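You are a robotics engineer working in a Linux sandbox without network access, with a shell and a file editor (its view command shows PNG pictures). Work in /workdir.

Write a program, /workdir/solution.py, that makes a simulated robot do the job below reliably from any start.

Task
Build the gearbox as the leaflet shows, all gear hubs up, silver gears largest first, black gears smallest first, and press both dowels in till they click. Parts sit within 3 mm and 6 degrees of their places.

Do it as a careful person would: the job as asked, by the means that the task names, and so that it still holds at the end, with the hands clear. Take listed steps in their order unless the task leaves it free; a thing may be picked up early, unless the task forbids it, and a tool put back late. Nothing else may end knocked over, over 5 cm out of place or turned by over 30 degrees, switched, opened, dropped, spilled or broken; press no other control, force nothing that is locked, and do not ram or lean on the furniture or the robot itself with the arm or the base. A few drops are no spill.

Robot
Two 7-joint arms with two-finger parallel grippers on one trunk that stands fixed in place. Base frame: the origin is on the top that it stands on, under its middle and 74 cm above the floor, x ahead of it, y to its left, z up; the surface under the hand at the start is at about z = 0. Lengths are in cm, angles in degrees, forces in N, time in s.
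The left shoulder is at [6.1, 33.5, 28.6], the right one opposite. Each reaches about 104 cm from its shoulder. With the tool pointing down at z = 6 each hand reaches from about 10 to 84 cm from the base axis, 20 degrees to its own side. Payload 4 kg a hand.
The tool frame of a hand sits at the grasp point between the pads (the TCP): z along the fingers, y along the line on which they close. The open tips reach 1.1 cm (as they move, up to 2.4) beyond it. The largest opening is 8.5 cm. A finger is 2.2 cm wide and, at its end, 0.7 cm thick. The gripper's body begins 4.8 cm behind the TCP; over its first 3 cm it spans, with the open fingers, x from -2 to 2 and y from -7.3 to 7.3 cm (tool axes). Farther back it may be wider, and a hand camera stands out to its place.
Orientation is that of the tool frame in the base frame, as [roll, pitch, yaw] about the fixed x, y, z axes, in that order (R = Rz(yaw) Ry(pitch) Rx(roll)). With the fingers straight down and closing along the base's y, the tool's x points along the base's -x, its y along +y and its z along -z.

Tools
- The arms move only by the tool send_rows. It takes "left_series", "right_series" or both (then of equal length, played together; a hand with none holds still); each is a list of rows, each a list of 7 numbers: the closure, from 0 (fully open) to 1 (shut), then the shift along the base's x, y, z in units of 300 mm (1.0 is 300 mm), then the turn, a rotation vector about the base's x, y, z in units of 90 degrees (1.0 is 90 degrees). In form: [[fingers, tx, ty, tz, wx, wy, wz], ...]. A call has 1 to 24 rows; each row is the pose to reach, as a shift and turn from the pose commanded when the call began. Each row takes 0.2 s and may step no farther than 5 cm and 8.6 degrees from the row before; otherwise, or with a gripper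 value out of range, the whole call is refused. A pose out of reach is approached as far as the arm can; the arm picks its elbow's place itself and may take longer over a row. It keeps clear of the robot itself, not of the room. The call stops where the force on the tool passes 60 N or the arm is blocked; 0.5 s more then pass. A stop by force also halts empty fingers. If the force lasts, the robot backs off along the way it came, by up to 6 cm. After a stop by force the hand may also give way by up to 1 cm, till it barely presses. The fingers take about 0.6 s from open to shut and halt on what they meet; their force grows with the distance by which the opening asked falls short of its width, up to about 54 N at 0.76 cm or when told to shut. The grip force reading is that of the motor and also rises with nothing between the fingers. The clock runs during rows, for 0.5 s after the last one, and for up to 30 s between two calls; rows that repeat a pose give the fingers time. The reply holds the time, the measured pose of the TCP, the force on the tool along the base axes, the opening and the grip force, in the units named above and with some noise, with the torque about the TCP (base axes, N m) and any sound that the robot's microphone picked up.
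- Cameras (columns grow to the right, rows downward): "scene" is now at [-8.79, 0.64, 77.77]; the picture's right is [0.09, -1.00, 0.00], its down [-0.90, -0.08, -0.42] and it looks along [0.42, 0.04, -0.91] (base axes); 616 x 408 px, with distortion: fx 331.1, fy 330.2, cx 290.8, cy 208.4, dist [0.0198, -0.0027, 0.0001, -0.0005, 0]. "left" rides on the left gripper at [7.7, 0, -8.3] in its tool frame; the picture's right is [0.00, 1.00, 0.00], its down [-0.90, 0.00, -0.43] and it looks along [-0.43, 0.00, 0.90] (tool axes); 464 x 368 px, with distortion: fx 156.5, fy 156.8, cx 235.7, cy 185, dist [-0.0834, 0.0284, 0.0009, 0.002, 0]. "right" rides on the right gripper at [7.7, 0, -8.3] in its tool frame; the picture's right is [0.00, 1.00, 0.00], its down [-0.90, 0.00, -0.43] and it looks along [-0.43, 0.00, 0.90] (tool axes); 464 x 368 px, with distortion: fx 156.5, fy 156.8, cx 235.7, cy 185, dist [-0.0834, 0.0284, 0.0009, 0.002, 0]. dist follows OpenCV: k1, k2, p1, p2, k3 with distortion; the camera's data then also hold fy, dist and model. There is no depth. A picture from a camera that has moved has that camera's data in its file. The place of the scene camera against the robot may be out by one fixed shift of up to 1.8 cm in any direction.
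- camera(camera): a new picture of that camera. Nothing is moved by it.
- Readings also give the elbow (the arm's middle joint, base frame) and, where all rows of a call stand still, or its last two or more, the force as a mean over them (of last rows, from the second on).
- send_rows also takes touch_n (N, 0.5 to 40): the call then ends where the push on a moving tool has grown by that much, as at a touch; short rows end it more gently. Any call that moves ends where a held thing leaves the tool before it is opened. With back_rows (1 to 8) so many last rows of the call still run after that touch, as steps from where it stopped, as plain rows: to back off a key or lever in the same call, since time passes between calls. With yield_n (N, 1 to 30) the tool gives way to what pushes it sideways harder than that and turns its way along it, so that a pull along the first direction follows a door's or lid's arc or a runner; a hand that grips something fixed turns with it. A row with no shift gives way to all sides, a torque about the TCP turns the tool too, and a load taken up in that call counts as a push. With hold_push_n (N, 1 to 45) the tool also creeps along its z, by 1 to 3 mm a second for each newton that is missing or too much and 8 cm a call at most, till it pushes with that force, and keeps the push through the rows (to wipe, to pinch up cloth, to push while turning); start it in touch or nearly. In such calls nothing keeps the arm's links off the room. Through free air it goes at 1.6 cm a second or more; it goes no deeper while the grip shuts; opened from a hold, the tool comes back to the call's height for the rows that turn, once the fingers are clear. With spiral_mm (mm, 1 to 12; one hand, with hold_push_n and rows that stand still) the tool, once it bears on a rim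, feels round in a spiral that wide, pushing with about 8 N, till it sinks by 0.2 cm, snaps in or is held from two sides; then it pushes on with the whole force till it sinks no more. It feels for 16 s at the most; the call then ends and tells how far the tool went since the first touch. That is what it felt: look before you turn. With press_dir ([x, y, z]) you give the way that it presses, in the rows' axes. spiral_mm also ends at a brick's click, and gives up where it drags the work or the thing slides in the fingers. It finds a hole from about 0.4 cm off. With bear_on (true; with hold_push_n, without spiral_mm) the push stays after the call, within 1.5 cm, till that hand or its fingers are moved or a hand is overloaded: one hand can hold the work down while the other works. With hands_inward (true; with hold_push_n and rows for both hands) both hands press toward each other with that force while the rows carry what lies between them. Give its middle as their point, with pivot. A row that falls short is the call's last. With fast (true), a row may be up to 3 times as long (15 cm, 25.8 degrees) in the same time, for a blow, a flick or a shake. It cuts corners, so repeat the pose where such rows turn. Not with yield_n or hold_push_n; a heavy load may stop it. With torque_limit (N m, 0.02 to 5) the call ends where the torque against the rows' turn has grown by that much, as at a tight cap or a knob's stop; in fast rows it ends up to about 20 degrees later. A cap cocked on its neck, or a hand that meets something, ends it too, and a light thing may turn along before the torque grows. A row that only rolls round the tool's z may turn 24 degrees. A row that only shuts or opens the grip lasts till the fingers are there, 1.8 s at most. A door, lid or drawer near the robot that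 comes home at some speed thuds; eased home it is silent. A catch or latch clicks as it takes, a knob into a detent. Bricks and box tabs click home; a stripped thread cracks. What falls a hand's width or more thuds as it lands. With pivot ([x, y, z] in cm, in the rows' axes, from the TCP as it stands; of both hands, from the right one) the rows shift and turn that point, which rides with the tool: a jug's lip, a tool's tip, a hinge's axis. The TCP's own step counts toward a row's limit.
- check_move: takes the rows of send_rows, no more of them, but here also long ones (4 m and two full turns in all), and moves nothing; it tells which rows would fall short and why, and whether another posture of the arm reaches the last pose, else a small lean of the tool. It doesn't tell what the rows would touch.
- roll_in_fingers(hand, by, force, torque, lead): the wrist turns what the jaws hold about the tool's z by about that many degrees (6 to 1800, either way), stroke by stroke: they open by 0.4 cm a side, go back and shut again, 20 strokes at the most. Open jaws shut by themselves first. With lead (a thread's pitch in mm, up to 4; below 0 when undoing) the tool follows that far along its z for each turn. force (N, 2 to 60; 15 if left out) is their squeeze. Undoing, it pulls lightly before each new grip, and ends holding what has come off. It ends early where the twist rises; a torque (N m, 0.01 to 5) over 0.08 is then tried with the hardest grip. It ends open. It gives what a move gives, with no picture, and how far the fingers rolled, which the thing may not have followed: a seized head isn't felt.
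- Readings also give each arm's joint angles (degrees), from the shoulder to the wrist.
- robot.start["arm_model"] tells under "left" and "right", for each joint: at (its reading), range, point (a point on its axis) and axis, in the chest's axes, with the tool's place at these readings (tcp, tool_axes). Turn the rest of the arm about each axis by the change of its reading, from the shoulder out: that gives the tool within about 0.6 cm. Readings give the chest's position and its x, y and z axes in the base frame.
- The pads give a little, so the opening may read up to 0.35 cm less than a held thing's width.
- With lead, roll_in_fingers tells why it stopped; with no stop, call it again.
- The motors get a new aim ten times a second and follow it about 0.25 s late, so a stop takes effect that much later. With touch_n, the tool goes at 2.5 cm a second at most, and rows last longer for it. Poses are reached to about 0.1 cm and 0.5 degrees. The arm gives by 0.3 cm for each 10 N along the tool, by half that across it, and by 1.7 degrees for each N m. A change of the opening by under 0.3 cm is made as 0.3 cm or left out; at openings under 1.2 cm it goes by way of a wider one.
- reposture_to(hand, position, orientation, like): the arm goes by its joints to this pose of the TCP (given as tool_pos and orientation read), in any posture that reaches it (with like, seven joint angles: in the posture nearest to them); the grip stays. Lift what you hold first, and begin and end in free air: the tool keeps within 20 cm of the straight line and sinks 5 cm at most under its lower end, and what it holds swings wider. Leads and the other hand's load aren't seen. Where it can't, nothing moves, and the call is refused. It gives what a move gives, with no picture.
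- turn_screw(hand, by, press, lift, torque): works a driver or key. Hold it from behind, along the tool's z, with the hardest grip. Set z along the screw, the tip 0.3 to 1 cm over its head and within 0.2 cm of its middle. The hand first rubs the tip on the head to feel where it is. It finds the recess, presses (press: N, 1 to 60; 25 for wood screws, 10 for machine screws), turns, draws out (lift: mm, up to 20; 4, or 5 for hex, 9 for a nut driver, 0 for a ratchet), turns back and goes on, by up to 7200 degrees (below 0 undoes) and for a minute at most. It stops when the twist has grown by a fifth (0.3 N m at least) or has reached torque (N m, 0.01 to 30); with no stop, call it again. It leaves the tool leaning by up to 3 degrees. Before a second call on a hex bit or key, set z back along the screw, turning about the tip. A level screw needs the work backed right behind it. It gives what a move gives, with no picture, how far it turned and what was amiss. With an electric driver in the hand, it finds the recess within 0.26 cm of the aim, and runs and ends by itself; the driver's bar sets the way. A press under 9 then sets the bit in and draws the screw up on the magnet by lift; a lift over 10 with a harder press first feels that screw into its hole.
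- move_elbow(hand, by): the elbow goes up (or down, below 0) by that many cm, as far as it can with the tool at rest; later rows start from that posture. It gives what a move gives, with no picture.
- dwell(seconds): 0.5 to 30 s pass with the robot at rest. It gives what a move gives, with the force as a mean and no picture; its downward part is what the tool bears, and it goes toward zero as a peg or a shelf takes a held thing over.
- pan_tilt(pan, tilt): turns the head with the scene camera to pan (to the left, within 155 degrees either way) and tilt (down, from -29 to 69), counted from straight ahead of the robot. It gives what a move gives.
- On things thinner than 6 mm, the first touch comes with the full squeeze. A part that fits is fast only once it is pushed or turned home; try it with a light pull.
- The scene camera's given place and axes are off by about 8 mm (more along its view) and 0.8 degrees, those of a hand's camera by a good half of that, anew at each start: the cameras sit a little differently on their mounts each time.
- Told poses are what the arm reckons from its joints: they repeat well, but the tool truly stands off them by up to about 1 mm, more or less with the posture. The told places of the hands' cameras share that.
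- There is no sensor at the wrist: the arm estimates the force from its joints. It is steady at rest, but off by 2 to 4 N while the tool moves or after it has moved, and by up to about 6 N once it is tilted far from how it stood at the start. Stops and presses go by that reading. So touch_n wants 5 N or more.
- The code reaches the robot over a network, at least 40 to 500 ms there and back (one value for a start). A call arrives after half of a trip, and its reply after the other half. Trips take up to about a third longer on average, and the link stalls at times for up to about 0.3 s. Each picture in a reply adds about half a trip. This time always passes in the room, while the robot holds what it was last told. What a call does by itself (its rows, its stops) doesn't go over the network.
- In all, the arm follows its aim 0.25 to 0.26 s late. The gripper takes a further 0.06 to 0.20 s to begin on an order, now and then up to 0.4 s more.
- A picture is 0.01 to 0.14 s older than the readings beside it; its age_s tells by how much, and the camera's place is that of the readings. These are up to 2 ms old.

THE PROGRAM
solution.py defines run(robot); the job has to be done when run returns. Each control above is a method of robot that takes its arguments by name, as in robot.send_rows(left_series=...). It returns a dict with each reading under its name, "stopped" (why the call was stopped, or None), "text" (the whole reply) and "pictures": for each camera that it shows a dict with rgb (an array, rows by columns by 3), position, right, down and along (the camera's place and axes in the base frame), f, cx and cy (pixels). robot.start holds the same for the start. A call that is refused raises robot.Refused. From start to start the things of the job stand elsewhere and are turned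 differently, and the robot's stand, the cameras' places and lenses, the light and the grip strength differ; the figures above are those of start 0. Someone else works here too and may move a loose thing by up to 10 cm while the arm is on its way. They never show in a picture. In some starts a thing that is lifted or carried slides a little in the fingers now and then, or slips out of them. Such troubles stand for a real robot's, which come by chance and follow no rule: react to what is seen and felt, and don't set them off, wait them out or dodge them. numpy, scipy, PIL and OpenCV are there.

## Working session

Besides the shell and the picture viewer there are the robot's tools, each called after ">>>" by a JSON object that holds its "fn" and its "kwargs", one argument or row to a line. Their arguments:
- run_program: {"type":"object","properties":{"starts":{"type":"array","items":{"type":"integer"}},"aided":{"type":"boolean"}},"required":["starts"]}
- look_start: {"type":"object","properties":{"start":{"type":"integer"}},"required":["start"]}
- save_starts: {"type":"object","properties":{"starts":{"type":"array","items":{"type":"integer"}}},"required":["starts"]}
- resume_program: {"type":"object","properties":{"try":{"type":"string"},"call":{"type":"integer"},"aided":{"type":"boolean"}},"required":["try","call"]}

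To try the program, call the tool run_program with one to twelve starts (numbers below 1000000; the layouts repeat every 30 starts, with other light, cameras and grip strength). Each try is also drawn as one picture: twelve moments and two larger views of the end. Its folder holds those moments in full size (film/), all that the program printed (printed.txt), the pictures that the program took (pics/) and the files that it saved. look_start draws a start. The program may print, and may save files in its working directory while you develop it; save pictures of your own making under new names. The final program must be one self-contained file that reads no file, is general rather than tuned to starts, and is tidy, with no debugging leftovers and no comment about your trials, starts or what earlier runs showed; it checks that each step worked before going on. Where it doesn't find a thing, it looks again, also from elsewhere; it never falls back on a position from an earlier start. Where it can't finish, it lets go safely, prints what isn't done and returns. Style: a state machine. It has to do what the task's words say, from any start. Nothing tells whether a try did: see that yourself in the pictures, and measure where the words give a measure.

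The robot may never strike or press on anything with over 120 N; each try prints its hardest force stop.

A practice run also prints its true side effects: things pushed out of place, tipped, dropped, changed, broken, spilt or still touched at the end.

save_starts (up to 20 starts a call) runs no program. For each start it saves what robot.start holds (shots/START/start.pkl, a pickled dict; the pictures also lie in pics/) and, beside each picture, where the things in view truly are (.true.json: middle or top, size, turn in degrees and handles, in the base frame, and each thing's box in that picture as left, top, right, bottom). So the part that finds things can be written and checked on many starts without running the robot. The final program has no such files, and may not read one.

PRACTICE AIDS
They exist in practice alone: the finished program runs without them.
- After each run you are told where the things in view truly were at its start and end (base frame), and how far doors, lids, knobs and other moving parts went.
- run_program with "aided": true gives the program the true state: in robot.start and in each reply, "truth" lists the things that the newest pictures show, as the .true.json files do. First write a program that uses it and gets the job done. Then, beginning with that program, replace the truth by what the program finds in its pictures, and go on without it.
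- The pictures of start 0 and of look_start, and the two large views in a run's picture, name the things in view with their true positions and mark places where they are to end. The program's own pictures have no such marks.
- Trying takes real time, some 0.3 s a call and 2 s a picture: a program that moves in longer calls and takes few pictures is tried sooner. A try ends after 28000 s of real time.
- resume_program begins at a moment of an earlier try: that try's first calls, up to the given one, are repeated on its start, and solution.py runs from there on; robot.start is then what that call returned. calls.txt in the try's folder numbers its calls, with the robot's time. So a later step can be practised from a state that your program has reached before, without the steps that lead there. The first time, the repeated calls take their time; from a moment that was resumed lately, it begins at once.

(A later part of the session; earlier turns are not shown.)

>>> {"fn": "run_program", "kwargs": {
  "starts": [1,2,3,5,6,7,9,11,12,16,17,18],
  "aided": true
}}

```text
start 1: the program ran to its end; ended at 144 s after 87 calls; force stops 0; side effects: none; picture: runs/011_start1/film.png
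truly, at the start (base frame, cm): black mainshaft middle [47.5, -27.8, 6.7], turned -94.0 degrees; silver layshaft middle [47.1, -32.8, 6.0], turned -94.0 degrees; short kick spindle middle [40.4, -41.0, 3.8], turned 75.0 degrees; largest silver gear middle [56.5, 28.1, 0.8], turned 45.0 degrees; large silver gear middle [39.3, 20.8, 0.8], turned 45.0 degrees; medium silver gear middle [26.1, 30.7, 0.8], turned -176.0 degrees; small silver gear middle [28.3, 17.9, 0.8], turned -25.0 degrees; small black gear middle [48.2, 2.6, 0.8], turned 160.0 degrees; medium black gear middle [48.6, 34.2, 0.8], turned 86.0 degrees; large black gear middle [18.7, 18.7, 0.8], turned 154.0 degrees; kick pinion middle [15.9, -10.0, 0.8], turned 20.0 degrees; kick ratchet middle [16.4, -33.0, 0.5], turned 111.0 degrees; sealed bearing middle [20.4, -2.4, 0.5], turned 101.0 degrees; sealed bearing middle [33.0, -24.1, 0.5], turned -113.0 degrees; hollow dowel middle [18.1, -16.0, 0.6], turned -31.0 degrees; hollow dowel middle [38.4, -20.5, 0.6], turned 148.0 degrees
truly, at the end (base frame, cm): black mainshaft middle [47.5, -27.8, 6.7], turned -94.0 degrees; silver layshaft middle [47.1, -32.8, 6.0], turned -94.0 degrees; short kick spindle middle [40.4, -41.0, 3.8], turned 75.0 degrees; largest silver gear middle [56.5, 28.1, 0.8], turned 45.0 degrees; large silver gear middle [39.5, 20.9, 0.8], turned 44.0 degrees; medium silver gear middle [26.1, 30.7, 0.8], turned -176.0 degrees; small silver gear middle [28.3, 17.9, 0.8], turned -25.0 degrees; small black gear middle [48.2, 2.6, 0.8], turned 160.0 degrees; medium black gear middle [48.5, 34.0, 0.8], turned 85.0 degrees; large black gear middle [18.7, 18.7, 0.8], turned 154.0 degrees; kick pinion middle [15.9, -10.0, 0.8], turned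 20.0 degrees; kick ratchet middle [16.4, -33.0, 0.5], turned 111.0 degrees; sealed bearing middle [20.4, -2.4, 0.5], turned 101.0 degrees; sealed bearing middle [33.0, -24.1, 0.5], turned -113.0 degrees; hollow dowel middle [18.1, -16.0, 0.6], turned -31.0 degrees; hollow dowel middle [38.4, -20.5, 0.6], turned 148.0 degrees
carried 6 grip 0.0

start 2: the program ran to its end; ended at 131 s after 87 calls; force stops 0; side effects: none; picture: runs/011_start2/film.png
truly, at the start (base frame, cm): black mainshaft middle [33.4, -30.7, 6.7], turned -63.0 degrees; silver layshaft middle [35.7, -35.1, 6.0], turned -63.0 degrees; short kick spindle middle [16.7, -33.7, 3.8], turned 111.0 degrees; largest silver gear middle [41.0, 28.6, 0.8], turned 149.0 degrees; large silver gear middle [21.0, 8.4, 0.8], turned -153.0 degrees; medium silver gear middle [45.5, -6.8, 0.8], turned -163.0 degrees; small silver gear middle [8.4, 16.1, 0.8], turned -179.0 degrees; small black gear middle [12.7, -7.2, 0.8], turned -82.0 degrees; medium black gear middle [45.8, 20.3, 0.8], turned -52.0 degrees; large black gear middle [30.3, 37.7, 0.8], turned -76.0 degrees; kick pinion middle [45.6, -19.2, 0.8], turned 125.0 degrees; kick ratchet middle [20.8, -7.8, 0.5], turned -132.0 degrees; sealed bearing middle [21.7, -27.6, 0.5], turned 100.0 degrees; hollow dowel middle [22.6, -16.5, 0.6], turned -161.0 degrees; hollow dowel middle [42.2, -51.8, 0.6], turned 86.0 degrees; drilled wooden block middle [37.1, -37.8, 1.3], turned -63.0 degrees
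truly, at the end (base frame, cm): black mainshaft middle [33.4, -30.7, 6.7], turned -63.0 degrees; silver layshaft middle [35.7, -35.1, 6.0], turned -63.0 degrees; short kick spindle middle [16.7, -33.7, 3.8], turned 111.0 degrees; largest silver gear middle [41.3, 28.4, 0.8], turned 148.0 degrees; large silver gear middle [21.0, 8.4, 0.8], turned -153.0 degrees; medium silver gear middle [45.5, -6.8, 0.8], turned -163.0 degrees; small silver gear middle [8.4, 16.1, 0.8], turned -179.0 degrees; small black gear middle [12.7, -7.2, 0.8], turned -82.0 degrees; medium black gear middle [45.9, 20.2, 0.8], turned -50.0 degrees; large black gear middle [30.3, 37.7, 0.8], turned -76.0 degrees; kick pinion middle [45.6, -19.2, 0.8], turned 125.0 degrees; kick ratchet middle [20.8, -7.8, 0.5], turned -132.0 degrees; sealed bearing middle [21.7, -27.6, 0.5], turned 100.0 degrees; sealed bearing middle [11.0, -43.4, 0.5], turned 132.0 degrees; hollow dowel middle [22.6, -16.5, 0.6], turned -161.0 degrees; hollow dowel middle [42.2, -51.8, 0.6], turned 86.0 degrees
   EVENT 9 largest silver gear hover [ 0.2 -0.1  0. ] 0 [41.2 28.5  0.8] 7.07 55.3
carried 6 grip 0.0

start 3: the program ran to its end; ended at 147 s after 87 calls; force stops 0; side effects: none; picture: runs/011_start3/film.png
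truly, at the start (base frame, cm): black mainshaft middle [37.0, -26.4, 6.7], turned -91.0 degrees; silver layshaft middle [36.9, -31.4, 6.0], turned -91.0 degrees; short kick spindle middle [20.3, -40.1, 3.8], turned -2.0 degrees; largest silver gear middle [33.5, 15.7, 0.8], turned -55.0 degrees; large silver gear middle [29.7, 38.0, 0.8], turned -94.0 degrees; medium silver gear middle [42.2, 31.5, 0.8], turned 36.0 degrees; small silver gear middle [42.0, 3.6, 0.8], turned 90.0 degrees; small black gear middle [42.6, -8.9, 0.8], turned -116.0 degrees; medium black gear middle [31.8, 31.0, 0.8], turned -100.0 degrees; large black gear middle [42.9, 10.2, 0.8], turned -47.0 degrees; kick pinion middle [10.1, -18.6, 0.8], turned 175.0 degrees; kick ratchet middle [17.8, -25.3, 0.5], turned -169.0 degrees; sealed bearing middle [39.9, -54.4, 0.5], turned -142.0 degrees; sealed bearing middle [44.2, -23.5, 0.5], turned 47.0 degrees; hollow dowel middle [45.9, -17.2, 0.6], turned 165.0 degrees; hollow dowel middle [21.9, -32.0, 0.6], turned 57.0 degrees
truly, at the end (base frame, cm): black mainshaft middle [37.0, -26.4, 6.7], turned -91.0 degrees; silver layshaft middle [36.9, -31.4, 6.0], turned -91.0 degrees; short kick spindle middle [20.3, -40.1, 3.8], turned -2.0 degrees; largest silver gear middle [33.5, 15.7, 0.8], turned -55.0 degrees; large silver gear middle [29.7, 38.0, 0.8], turned -94.0 degrees; medium silver gear middle [42.5, 31.2, 0.8], turned 37.0 degrees; small silver gear middle [42.0, 3.6, 0.8], turned 90.0 degrees; small black gear middle [42.6, -8.9, 0.8], turned -116.0 degrees; medium black gear middle [31.8, 31.0, 0.8], turned -100.0 degrees; large black gear middle [42.9, 10.2, 0.8], turned -47.0 degrees; kick pinion middle [10.1, -18.6, 0.8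], turned 175.0 degrees; kick ratchet middle [17.8, -25.3, 0.5], turned -169.0 degrees; sealed bearing middle [39.9, -54.4, 0.5], turned -142.0 degrees; sealed bearing middle [44.2, -23.5, 0.5], turned 47.0 degrees; hollow dowel middle [45.9, -17.2, 0.6], turned 165.0 degrees; hollow dowel middle [21.9, -32.0, 0.6], turned 57.0 degrees
carried 6 grip 0.1

start 5: the program ran to its end; ended at 134 s after 79 calls; force stops 0; side effects: none; picture: runs/011_start5/film.png
truly, at the start (base frame, cm): black mainshaft middle [45.6, -16.7, 6.7], turned -78.0 degrees; silver layshaft middle [46.7, -21.6, 6.0], turned -78.0 degrees; short kick spindle middle [28.0, -27.8, 3.8], turned 154.0 degrees; largest silver gear middle [43.3, 9.8, 0.8], turned -55.0 degrees; large silver gear middle [39.5, 48.2, 0.8], turned -121.0 degrees; medium silver gear middle [48.8, 43.7, 0.8], turned 64.0 degrees; small silver gear middle [30.7, 33.7, 0.8], turned 44.0 degrees; small black gear middle [14.9, 41.8, 0.8], turned 26.0 degrees; medium black gear middle [18.1, 13.6, 0.8], turned -141.0 degrees; large black gear middle [48.4, 23.4, 0.8], turned 115.0 degrees; kick pinion middle [13.8, 0.5, 0.8], turned 68.0 degrees; kick ratchet middle [47.0, -3.9, 0.5], turned 5.0 degrees; sealed bearing middle [38.4, -24.3, 0.5], turned -54.0 degrees; sealed bearing middle [20.0, -4.2, 0.5], turned -106.0 degrees; hollow dowel middle [17.4, -18.5, 0.6], turned -106.0 degrees; hollow dowel middle [32.4, -40.4, 0.6], turned 79.0 degrees
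truly, at the end (base frame, cm): black mainshaft middle [45.6, -16.7, 6.7], turned -78.0 degrees; silver layshaft middle [46.7, -21.6, 6.0], turned -78.0 degrees; short kick spindle middle [28.0, -27.8, 3.8], turned 154.0 degrees; largest silver gear middle [43.3, 9.8, 0.8], turned -55.0 degrees; large silver gear middle [33.6, 49.2, 0.8], turned -122.0 degrees; medium silver gear middle [48.7, 43.8, 0.8], turned 62.0 degrees; small silver gear middle [30.7, 33.7, 0.8], turned 44.0 degrees; small black gear middle [14.9, 41.8, 0.8], turned 26.0 degrees; medium black gear middle [18.1, 13.6, 0.8], turned -141.0 degrees; large black gear middle [48.4, 23.4, 0.8], turned 119.0 degrees; kick pinion middle [13.8, 0.5, 0.8], turned 68.0 degrees; kick ratchet middle [47.0, -3.9, 0.5], turned 5.0 degrees; sealed bearing middle [38.4, -24.3, 0.5], turned -54.0 degrees; sealed bearing middle [20.0, -4.2, 0.5], turned -106.0 degrees; hollow dowel middle [17.4, -18.5, 0.6], turned -106.0 degrees; hollow dowel middle [32.4, -40.4, 0.6], turned 79.0 degrees
missed
   EVENT 2 large silver gear hover [-6.   0.9  0. ] 0 [33.5 49.1  0.8] 0.0 20.3
   EVENT 11 large silver gear hover [-6.   0.9  0. ] 0 [33.5 49.1  0.8] 6.52 68.2
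   EVENT 12 large silver gear lift [ 0.15  0.04 -0.09] 0 [33.6 49.2 17.9] 4.88 74.1
   EVENT 13 large silver gear carry [ 0.15  0.09 -0.05] 1 [30.  -0.2 17.5] 4.88 78.5
carried 5 grip 0.1

start 6: the program ran to its end; ended at 131 s after 87 calls; force stops 0; side effects: none; picture: runs/011_start6/film.png
truly, at the start (base frame, cm): black mainshaft middle [44.1, -24.0, 6.7], turned -85.0 degrees; silver layshaft middle [44.5, -29.0, 6.0], turned -85.0 degrees; short kick spindle middle [18.8, -0.1, 3.8], turned 77.0 degrees; largest silver gear middle [34.4, 34.9, 0.8], turned 116.0 degrees; large silver gear middle [45.7, 9.4, 0.8], turned -21.0 degrees; medium silver gear middle [29.2, 26.7, 0.8], turned 96.0 degrees; small silver gear middle [43.9, 32.7, 0.8], turned 127.0 degrees; small black gear middle [19.8, 14.8, 0.8], turned -45.0 degrees; medium black gear middle [17.6, 27.3, 0.8], turned 128.0 degrees; large black gear middle [15.3, 39.0, 0.8], turned 21.0 degrees; kick pinion middle [18.6, 7.5, 0.8], turned 56.0 degrees; kick ratchet middle [24.7, 5.4, 0.5], turned -79.0 degrees; sealed bearing middle [44.8, -14.3, 0.5], turned -164.0 degrees; sealed bearing middle [53.4, -22.6, 0.5], turned -140.0 degrees; hollow dowel middle [28.9, -11.9, 1.7], turned 0.0 degrees; hollow dowel middle [33.2, -38.9, 0.6], turned -6.0 degrees
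truly, at the end (base frame, cm): black mainshaft middle [44.1, -24.0, 6.7], turned -85.0 degrees; silver layshaft middle [44.5, -29.0, 6.0], turned -85.0 degrees; short kick spindle middle [18.8, -0.1, 3.8], turned 77.0 degrees; largest silver gear middle [34.6, 34.9, 0.8], turned 116.0 degrees; large silver gear middle [45.7, 9.4, 0.8], turned -21.0 degrees; medium silver gear middle [29.2, 26.7, 0.8], turned 96.0 degrees; small silver gear middle [44.1, 32.6, 0.8], turned 127.0 degrees; small black gear middle [19.8, 14.8, 0.8], turned -45.0 degrees; medium black gear middle [17.6, 27.3, 0.8], turned 128.0 degrees; large black gear middle [15.3, 39.0, 0.8], turned 21.0 degrees; kick pinion middle [18.6, 7.5, 0.8], turned 56.0 degrees; kick ratchet middle [24.7, 5.4, 0.5], turned -79.0 degrees; sealed bearing middle [44.8, -14.3, 0.5], turned -164.0 degrees; sealed bearing middle [53.4, -22.6, 0.5], turned -140.0 degrees; hollow dowel middle [28.9, -11.9, 1.7], turned 0.0 degrees; hollow dowel middle [33.2, -38.9, 0.6], turned -6.0 degrees
   EVENT 11 largest silver gear carry [-0.05 -0.14 -0.06] 1 [30.   0.  17.7] 5.56 63.5
carried 6 grip 0.0

start 7: the program ran to its end; ended at 152 s after 87 calls; force stops 0; side effects: none; picture: runs/011_start7/film.png
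truly, at the start (base frame, cm): black mainshaft middle [38.3, -30.1, 6.7], turned -86.0 degrees; silver layshaft middle [38.6, -35.1, 6.0], turned -86.0 degrees; short kick spindle middle [28.5, -21.0, 4.6], turned 17.0 degrees; largest silver gear middle [18.1, 31.5, 0.8], turned 135.0 degrees; large silver gear middle [28.3, 13.3, 0.8], turned 21.0 degrees; medium silver gear middle [15.3, -6.3, 0.8], turned 175.0 degrees; small silver gear middle [44.6, 4.6, 0.8], turned -174.0 degrees; small black gear middle [41.9, 11.4, 0.8], turned 107.0 degrees; medium black gear middle [51.8, 14.2, 0.8], turned -9.0 degrees; large black gear middle [43.0, 27.9, 0.8], turned 171.0 degrees; kick pinion middle [44.5, -7.9, 0.8], turned 43.0 degrees; kick ratchet middle [26.2, -28.2, 0.5], turned -61.0 degrees; sealed bearing middle [18.5, -15.4, 0.5], turned -116.0 degrees; sealed bearing middle [31.1, -55.7, 0.5], turned 113.0 degrees; hollow dowel middle [42.0, -11.2, 0.6], turned 155.0 degrees; hollow dowel middle [51.0, -36.6, 0.6], turned -90.0 degrees
truly, at the end (base frame, cm): black mainshaft middle [38.3, -30.1, 6.7], turned -86.0 degrees; silver layshaft middle [38.6, -35.1, 6.0], turned -86.0 degrees; short kick spindle middle [28.5, -21.0, 4.6], turned 17.0 degrees; largest silver gear middle [18.1, 31.5, 0.8], turned 135.0 degrees; large silver gear middle [28.3, 13.3, 0.8], turned 21.0 degrees; medium silver gear middle [15.3, -6.3, 0.8], turned 175.0 degrees; small silver gear middle [44.6, 4.6, 0.8], turned -174.0 degrees; small black gear middle [41.9, 11.4, 0.8], turned 107.0 degrees; medium black gear middle [51.8, 14.2, 0.8], turned -9.0 degrees; large black gear middle [43.2, 28.0, 0.8], turned 171.0 degrees; kick pinion middle [44.5, -7.9, 0.8],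 turned 43.0 degrees; kick ratchet middle [26.2, -28.2, 0.5], turned -61.0 degrees; sealed bearing middle [18.5, -15.4, 0.5], turned -116.0 degrees; sealed bearing middle [31.1, -55.7, 0.5], turned 113.0 degrees; hollow dowel middle [42.0, -11.2, 0.6], turned 155.0 degrees; hollow dowel middle [51.0, -36.6, 0.6], turned -90.0 degrees
   EVENT 2 large black gear lift [ 0.12 -0.02 -0.1 ] 0 [43.1 27.9 17.9] 4.68 24.3
carried 6 grip 0.0

start 9: the program ran to its end; ended at 133 s after 87 calls; force stops 0; side effects: none; picture: runs/011_start9/film.png
truly, at the start (base frame, cm): black mainshaft middle [38.7, -20.0, 6.7], turned -82.0 degrees; silver layshaft middle [39.4, -24.9, 6.0], turned -82.0 degrees; short kick spindle middle [50.3, -31.2, 3.8], turned 49.0 degrees; largest silver gear middle [23.5, 9.5, 0.8], turned -98.0 degrees; large silver gear middle [29.1, 40.9, 0.8], turned 10.0 degrees; medium silver gear middle [20.4, 34.2, 0.8], turned -141.0 degrees; small silver gear middle [35.0, 32.6, 0.8], turned 49.0 degrees; small black gear middle [43.7, 36.1, 0.8], turned 73.0 degrees; medium black gear middle [41.1, 21.8, 0.8], turned 156.0 degrees; large black gear middle [47.3, 5.5, 0.8], turned -142.0 degrees; kick pinion middle [21.7, -6.6, 0.8], turned -96.0 degrees; kick ratchet middle [47.0, -7.0, 0.5], turned 27.0 degrees; sealed bearing middle [34.4, -42.3, 0.5], turned -166.0 degrees; sealed bearing middle [20.3, -24.8, 0.5], turned 24.0 degrees; hollow dowel middle [28.8, -29.5, 0.6], turned -79.0 degrees; hollow dowel middle [31.8, -18.1, 0.6], turned 52.0 degrees
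truly, at the end (base frame, cm): black mainshaft middle [38.7, -20.0, 6.7], turned -82.0 degrees; silver layshaft middle [39.4, -24.9, 6.0], turned -82.0 degrees; short kick spindle middle [50.3, -31.2, 3.8], turned 49.0 degrees; largest silver gear middle [23.5, 9.5, 0.8], turned -98.0 degrees; large silver gear middle [29.1, 40.9, 0.8], turned 10.0 degrees; medium silver gear middle [20.4, 34.2, 0.8], turned -141.0 degrees; small silver gear middle [35.0, 32.7, 0.8], turned 47.0 degrees; small black gear middle [44.4, 36.3, 0.8], turned 74.0 degrees; medium black gear middle [41.2, 21.8, 0.8], turned 156.0 degrees; large black gear middle [47.3, 5.5, 0.8], turned -142.0 degrees; kick pinion middle [21.7, -6.6, 0.8], turned -96.0 degrees; kick ratchet middle [47.0, -7.0, 0.5], turned 27.0 degrees; sealed bearing middle [34.4, -42.3, 0.5], turned -166.0 degrees; sealed bearing middle [20.3, -24.8, 0.5], turned 24.0 degrees; hollow dowel middle [28.8, -29.5, 0.6], turned -79.0 degrees; hollow dowel middle [31.8, -18.1, 0.6], turned 52.0 degrees
   EVENT 18 small black gear lift [ 0.7  -0.19 -0.15] 6 [44.1 36.2 17.2] 2.85 100.6
   EVENT 19 small black gear carry [ 0.72 -0.24 -0.09] 6 [30.3 -0.5 16.5] 2.85 104.2
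   EVENT 20 small black gear back [ 0.75 -0.17 -0.16] 6 [44.4 36.2 18. ] 2.85 107.7
carried 6 grip 0.0

start 11: the program ran to its end; ended at 123 s after 77 calls; force stops 0; side effects: none; picture: runs/011_start11/film.png
truly, at the start (base frame, cm): black mainshaft middle [42.8, -17.4, 6.7], turned -92.0 degrees; silver layshaft middle [42.5, -22.4, 6.0], turned -92.0 degrees; short kick spindle middle [30.3, -24.5, 3.8], turned 25.0 degrees; largest silver gear middle [12.1, 11.2, 0.8], turned 10.0 degrees; large silver gear middle [24.8, 45.3, 0.8], turned 72.0 degrees; medium silver gear middle [45.2, 20.9, 0.8], turned 106.0 degrees; small silver gear middle [32.2, 39.5, 0.8], turned 139.0 degrees; small black gear middle [49.6, 41.8, 0.8], turned 76.0 degrees; medium black gear middle [14.7, 22.9, 0.8], turned 122.0 degrees; large black gear middle [45.2, 33.4, 0.8], turned 89.0 degrees; kick pinion middle [24.8, -27.2, 0.8], turned -44.0 degrees; kick ratchet middle [25.2, -15.9, 0.5], turned -166.0 degrees; sealed bearing middle [46.8, -4.4, 0.5], turned -22.0 degrees; sealed bearing middle [10.2, -10.1, 0.5], turned 150.0 degrees; hollow dowel middle [26.5, -10.6, 0.6], turned -99.0 degrees; hollow dowel middle [48.6, -16.7, 0.6], turned 21.0 degrees
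truly, at the end (base frame, cm): black mainshaft middle [42.8, -17.4, 6.7], turned -92.0 degrees; silver layshaft middle [42.5, -22.4, 6.0], turned -92.0 degrees; short kick spindle middle [30.3, -24.5, 3.8], turned 25.0 degrees; largest silver gear middle [12.1, 11.2, 0.8], turned 10.0 degrees; large silver gear middle [24.8, 45.3, 0.8], turned 72.0 degrees; medium silver gear middle [45.2, 20.6, 0.8], turned 100.0 degrees; small silver gear middle [32.2, 39.5, 0.8], turned 139.0 degrees; small black gear middle [36.7, 1.7, 4.2], turned 67.0 degrees; medium black gear middle [14.7, 22.9, 0.8], turned 122.0 degrees; large black gear middle [45.3, 33.3, 0.8], turned 84.0 degrees; kick pinion middle [24.8, -27.2, 0.8], turned -44.0 degrees; kick ratchet middle [25.2, -15.9, 0.5], turned -166.0 degrees; sealed bearing middle [46.8, -4.4, 0.5], turned -22.0 degrees; sealed bearing middle [10.2, -10.1, 0.5], turned 150.0 degrees; hollow dowel middle [26.5, -10.6, 0.6], turned -99.0 degrees; hollow dowel middle [48.6, -16.7, 0.6], turned 21.0 degrees
83.3 l lift -> [45.22 20.95 16.6 ] [162.3  -0.1] F [-0.4, 0.2, 1.0] gap 0.0 32.8 j [1, 25, -22, 105, 11, 52, -10] ['heard: thud', 'stopped in row 6 (left hand): the held thing left the tool; the commanded pose is now the measured one']
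   EVENT 14 medium silver gear lift [ 0.03  0.29 14.18] 0 [45.2 20.6  0.8] 0.0 83.3
   EVENT 15 medium silver gear hover [ 0.  -0.3  0. ] 0 [45.2 20.6  0.8] 0.0 86.1
97.1 l carry -> [29.98  0.09 18.98] [89.6  0.1] F [0.6, -1.1, 1.6] gap 0.0 47.6 j [24, 27, -42, 103, 21, 58, 16] ['heard: thud', 'stopped in row 15 (left hand): the held thing left the tool; the commanded pose is now the measured one']
   EVENT 18 small black gear carry [-1.57 -6.58 13.08] 143 [36.7  1.7  4.2] 0.0 97.1
   EVENT 19 small black gear hover [-12.8 -40.    3.4] 143 [36.7  1.7  4.2] 0.0 99.9
carried 6 grip 0.0

start 12: the program ran to its end; ended at 138 s after 87 calls; force stops 0; side effects: none; picture: runs/011_start12/film.png
truly, at the start (base frame, cm): black mainshaft middle [40.1, -16.2, 6.7], turned -83.0 degrees; silver layshaft middle [40.7, -21.2, 6.0], turned -83.0 degrees; short kick spindle middle [10.3, -18.6, 3.8], turned -136.0 degrees; largest silver gear middle [27.9, 30.8, 0.8], turned 161.0 degrees; large silver gear middle [42.3, 9.4, 0.8], turned -9.0 degrees; medium silver gear middle [11.4, 17.7, 0.8], turned -20.0 degrees; small silver gear middle [42.8, 16.3, 0.8], turned 128.0 degrees; small black gear middle [39.7, 0.7, 0.8], turned -38.0 degrees; medium black gear middle [39.6, 49.5, 0.8], turned -96.0 degrees; large black gear middle [52.3, 34.6, 0.8], turned 132.0 degrees; kick pinion middle [17.1, 1.5, 0.8], turned -148.0 degrees; kick ratchet middle [28.3, -15.4, 0.5], turned -119.0 degrees; sealed bearing middle [28.8, -23.9, 0.5], turned -124.0 degrees; sealed bearing middle [20.4, -38.9, 0.5], turned -179.0 degrees; hollow dowel middle [15.1, -28.5, 0.6], turned 79.0 degrees; hollow dowel middle [19.8, -30.8, 0.6], turned 103.0 degrees
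truly, at the end (base frame, cm): black mainshaft middle [40.1, -16.2, 6.7], turned -83.0 degrees; silver layshaft middle [40.7, -21.2, 6.0], turned -83.0 degrees; short kick spindle middle [10.3, -18.6, 3.8], turned -136.0 degrees; largest silver gear middle [27.9, 30.8, 0.8], turned 161.0 degrees; large silver gear middle [42.3, 9.4, 0.8], turned -9.0 degrees; medium silver gear middle [11.4, 17.7, 0.8], turned -20.0 degrees; small silver gear middle [42.8, 16.3, 0.8], turned 128.0 degrees; small black gear middle [39.7, 0.7, 0.8], turned -38.0 degrees; medium black gear middle [40.0, 49.2, 0.8], turned -96.0 degrees; large black gear middle [52.3, 34.6, 0.8], turned 132.0 degrees; kick pinion middle [17.1, 1.5, 0.8], turned -148.0 degrees; kick ratchet middle [28.3, -15.4, 0.5], turned -119.0 degrees; sealed bearing middle [28.8, -23.9, 0.5], turned -124.0 degrees; sealed bearing middle [20.4, -38.9, 0.5], turned -179.0 degrees; hollow dowel middle [15.1, -28.5, 0.6], turned 79.0 degrees; hollow dowel middle [19.8, -30.8, 0.6], turned 103.0 degrees
carried 6 grip 0.1

start 16: the program ran to its end; ended at 127 s after 81 calls; force stops 0; side effects: none; picture: runs/011_start16/film.png
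truly, at the start (base frame, cm): black mainshaft middle [44.0, -19.9, 6.7], turned -86.0 degrees; silver layshaft middle [44.4, -24.9, 6.0], turned -86.0 degrees; short kick spindle middle [22.2, -15.6, 3.8], turned -46.0 degrees; largest silver gear middle [25.7, 34.9, 0.8], turned -92.0 degrees; large silver gear middle [36.5, 38.6, 0.8], turned 33.0 degrees; medium silver gear middle [16.5, -0.1, 0.8], turned -67.0 degrees; small silver gear middle [20.7, 8.1, 0.8], turned -132.0 degrees; small black gear middle [47.7, 15.4, 0.8], turned -76.0 degrees; medium black gear middle [15.2, 15.8, 0.8], turned 84.0 degrees; large black gear middle [39.7, 25.3, 0.8], turned 142.0 degrees; kick pinion middle [47.4, -7.8, 0.8], turned 147.0 degrees; kick ratchet middle [30.1, -42.9, 0.5], turned -120.0 degrees; sealed bearing middle [35.1, -23.8, 0.5], turned -65.0 degrees; sealed bearing middle [35.2, -17.8, 0.5], turned -166.0 degrees; hollow dowel middle [39.8, -22.6, 0.6], turned 67.0 degrees; hollow dowel middle [24.5, -25.2, 0.6], turned 30.0 degrees
truly, at the end (base frame, cm): black mainshaft middle [44.0, -19.9, 6.7], turned -86.0 degrees; silver layshaft middle [44.4, -24.9, 6.0], turned -86.0 degrees; short kick spindle middle [22.2, -15.6, 3.8], turned -46.0 degrees; largest silver gear middle [25.7, 34.9, 0.8], turned -92.0 degrees; large silver gear middle [36.6, 38.5, 0.8], turned 37.0 degrees; medium silver gear middle [16.5, -0.1, 0.8], turned -67.0 degrees; small silver gear middle [20.7, 8.1, 0.8], turned -132.0 degrees; small black gear middle [47.7, 15.4, 0.8], turned -76.0 degrees; medium black gear middle [15.2, 15.8, 0.8], turned 84.0 degrees; large black gear middle [40.4, 26.0, 0.8], turned 139.0 degrees; kick pinion middle [47.4, -7.8, 0.8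], turned 147.0 degrees; kick ratchet middle [30.1, -42.9, 0.5], turned -120.0 degrees; sealed bearing middle [35.1, -23.8, 0.5], turned -65.0 degrees; sealed bearing middle [35.2, -17.8, 0.5], turned -166.0 degrees; hollow dowel middle [39.8, -22.6, 0.6], turned 67.0 degrees; hollow dowel middle [24.5, -25.2, 0.6], turned 30.0 degrees
   EVENT 20 large silver gear back [0.05 0.04 0.5 ] 0 [36.6 38.5 17.3] 4.84 111.0
123.8 l lift -> [39.62 25.37 12.22] [166.7  -0.1] F [0.6, 0.9, -1.6] gap 0.0 24.6 j [-6, 23, -24, 120, 15, 39, -15] ['stopped in row 4 (left hand): the held thing left the tool; the commanded pose is now the measured one']
   EVENT 22 large black gear lift [ 0.55 -0.87  9.93] 0 [40.4 26.   0.8] 0.0 123.8
   EVENT 23 large black gear hover [0.7 0.6 0. ] 0 [40.4 26.   0.8] 0.0 126.6
carried 6 grip 34.1

start 17: the program ran to its end; ended at 142 s after 87 calls; force stops 0; side effects: none; picture: runs/011_start17/film.png
truly, at the start (base frame, cm): black mainshaft middle [43.5, -22.2, 6.7], turned -89.0 degrees; silver layshaft middle [43.6, -27.2, 6.0], turned -89.0 degrees; short kick spindle middle [38.1, -16.8, 3.8], turned 101.0 degrees; largest silver gear middle [23.8, 35.6, 0.8], turned -50.0 degrees; large silver gear middle [36.3, 31.8, 0.8], turned 50.0 degrees; medium silver gear middle [48.6, 14.4, 0.8], turned 144.0 degrees; small silver gear middle [31.5, 24.1, 0.8], turned -26.0 degrees; small black gear middle [19.8, 8.7, 0.8], turned 142.0 degrees; medium black gear middle [38.7, 41.8, 0.8], turned -15.0 degrees; large black gear middle [47.8, 23.0, 0.8], turned 105.0 degrees; kick pinion middle [28.9, -26.5, 0.8], turned -175.0 degrees; kick ratchet middle [61.6, -28.5, 0.5], turned -158.0 degrees; sealed bearing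 middle [45.6, -6.8, 0.5], turned -30.0 degrees; sealed bearing middle [52.2, -31.4, 0.5], turned 118.0 degrees; hollow dowel middle [17.6, -13.3, 0.6], turned -163.0 degrees; hollow dowel middle [36.1, -22.4, 0.6], turned 107.0 degrees
truly, at the end (base frame, cm): black mainshaft middle [43.5, -22.2, 6.7], turned -89.0 degrees; silver layshaft middle [43.6, -27.2, 6.0], turned -89.0 degrees; short kick spindle middle [38.1, -16.8, 3.8], turned 101.0 degrees; largest silver gear middle [23.8, 35.6, 0.8], turned -50.0 degrees; large silver gear middle [36.4, 31.7, 0.8], turned 43.0 degrees; medium silver gear middle [48.6, 14.4, 0.8], turned 144.0 degrees; small silver gear middle [31.5, 24.1, 0.8], turned -27.0 degrees; small black gear middle [19.8, 8.7, 0.8], turned 142.0 degrees; medium black gear middle [38.8, 41.7, 0.8], turned -15.0 degrees; large black gear middle [47.7, 22.9, 0.8], turned 104.0 degrees; kick pinion middle [28.9, -26.5, 0.8], turned -175.0 degrees; kick ratchet middle [61.6, -28.5, 0.5], turned -158.0 degrees; sealed bearing middle [45.6, -6.8, 0.5], turned -30.0 degrees; sealed bearing middle [52.2, -31.4, 0.5], turned 118.0 degrees; hollow dowel middle [17.6, -13.3, 0.6], turned -163.0 degrees; hollow dowel middle [36.1, -22.4, 0.6], turned 107.0 degrees
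carried 6 grip 0.0

start 18: the program ran to its end; ended at 147 s after 87 calls; force stops 0; side effects: none; picture: runs/011_start18/film.png
truly, at the start (base frame, cm): black mainshaft middle [40.8, -10.0, 6.7], turned -89.0 degrees; silver layshaft middle [40.8, -15.0, 6.0], turned -89.0 degrees; short kick spindle middle [16.7, -3.0, 0.9], turned 86.0 degrees; largest silver gear middle [32.0, 23.3, 0.8], turned 117.0 degrees; large silver gear middle [45.2, 43.1, 0.8], turned -178.0 degrees; medium silver gear middle [41.8, 12.2, 0.8], turned 0.0 degrees; small silver gear middle [18.2, 22.0, 0.8], turned -61.0 degrees; small black gear middle [18.4, 30.4, 0.8], turned 60.0 degrees; medium black gear middle [35.3, 44.6, 0.8], turned -66.0 degrees; large black gear middle [44.0, 30.6, 0.8], turned -7.0 degrees; kick pinion middle [19.6, -26.9, 0.8], turned 66.0 degrees; kick ratchet middle [16.0, 1.7, 0.5], turned 83.0 degrees; sealed bearing middle [16.4, 14.5, 0.5], turned 93.0 degrees; sealed bearing middle [38.9, -49.3, 0.5], turned -143.0 degrees; hollow dowel middle [13.6, -13.8, 0.6], turned 145.0 degrees; hollow dowel middle [49.8, -25.2, 0.6], turned -98.0 degrees
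truly, at the end (base frame, cm): black mainshaft middle [40.8, -10.0, 6.7], turned -89.0 degrees; silver layshaft middle [40.8, -15.0, 6.0], turned -89.0 degrees; short kick spindle middle [16.7, -3.0, 0.9], turned 86.0 degrees; largest silver gear middle [32.2, 23.2, 0.8], turned 116.0 degrees; large silver gear middle [45.3, 42.9, 0.8], turned -178.0 degrees; medium silver gear middle [41.8, 12.2, 0.8], turned 0.0 degrees; small silver gear middle [18.2, 22.0, 0.8], turned -61.0 degrees; small black gear middle [18.4, 30.4, 0.8], turned 60.0 degrees; medium black gear middle [35.3, 44.6, 0.8], turned -65.0 degrees; large black gear middle [44.1, 30.5, 0.8], turned -8.0 degrees; kick pinion middle [19.6, -26.9, 0.8], turned 66.0 degrees; kick ratchet middle [16.0, 1.7, 0.5], turned 83.0 degrees; sealed bearing middle [16.4, 14.5, 0.5], turned 93.0 degrees; sealed bearing middle [38.9, -49.3, 0.5], turned -143.0 degrees; hollow dowel middle [13.6, -13.8, 0.6], turned 145.0 degrees; hollow dowel middle [49.8, -25.2, 0.6], turned -98.0 degrees
   EVENT 22 large silver gear lift [ 0.02  0.16 -0.04] 0 [45.2 42.9 17.9] 4.87 132.7
   EVENT 24 large silver gear back [ 0.05  0.17 -0.13] 0 [45.3 42.9 17.9] 4.87 140.5
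carried 6 grip 0.0
```

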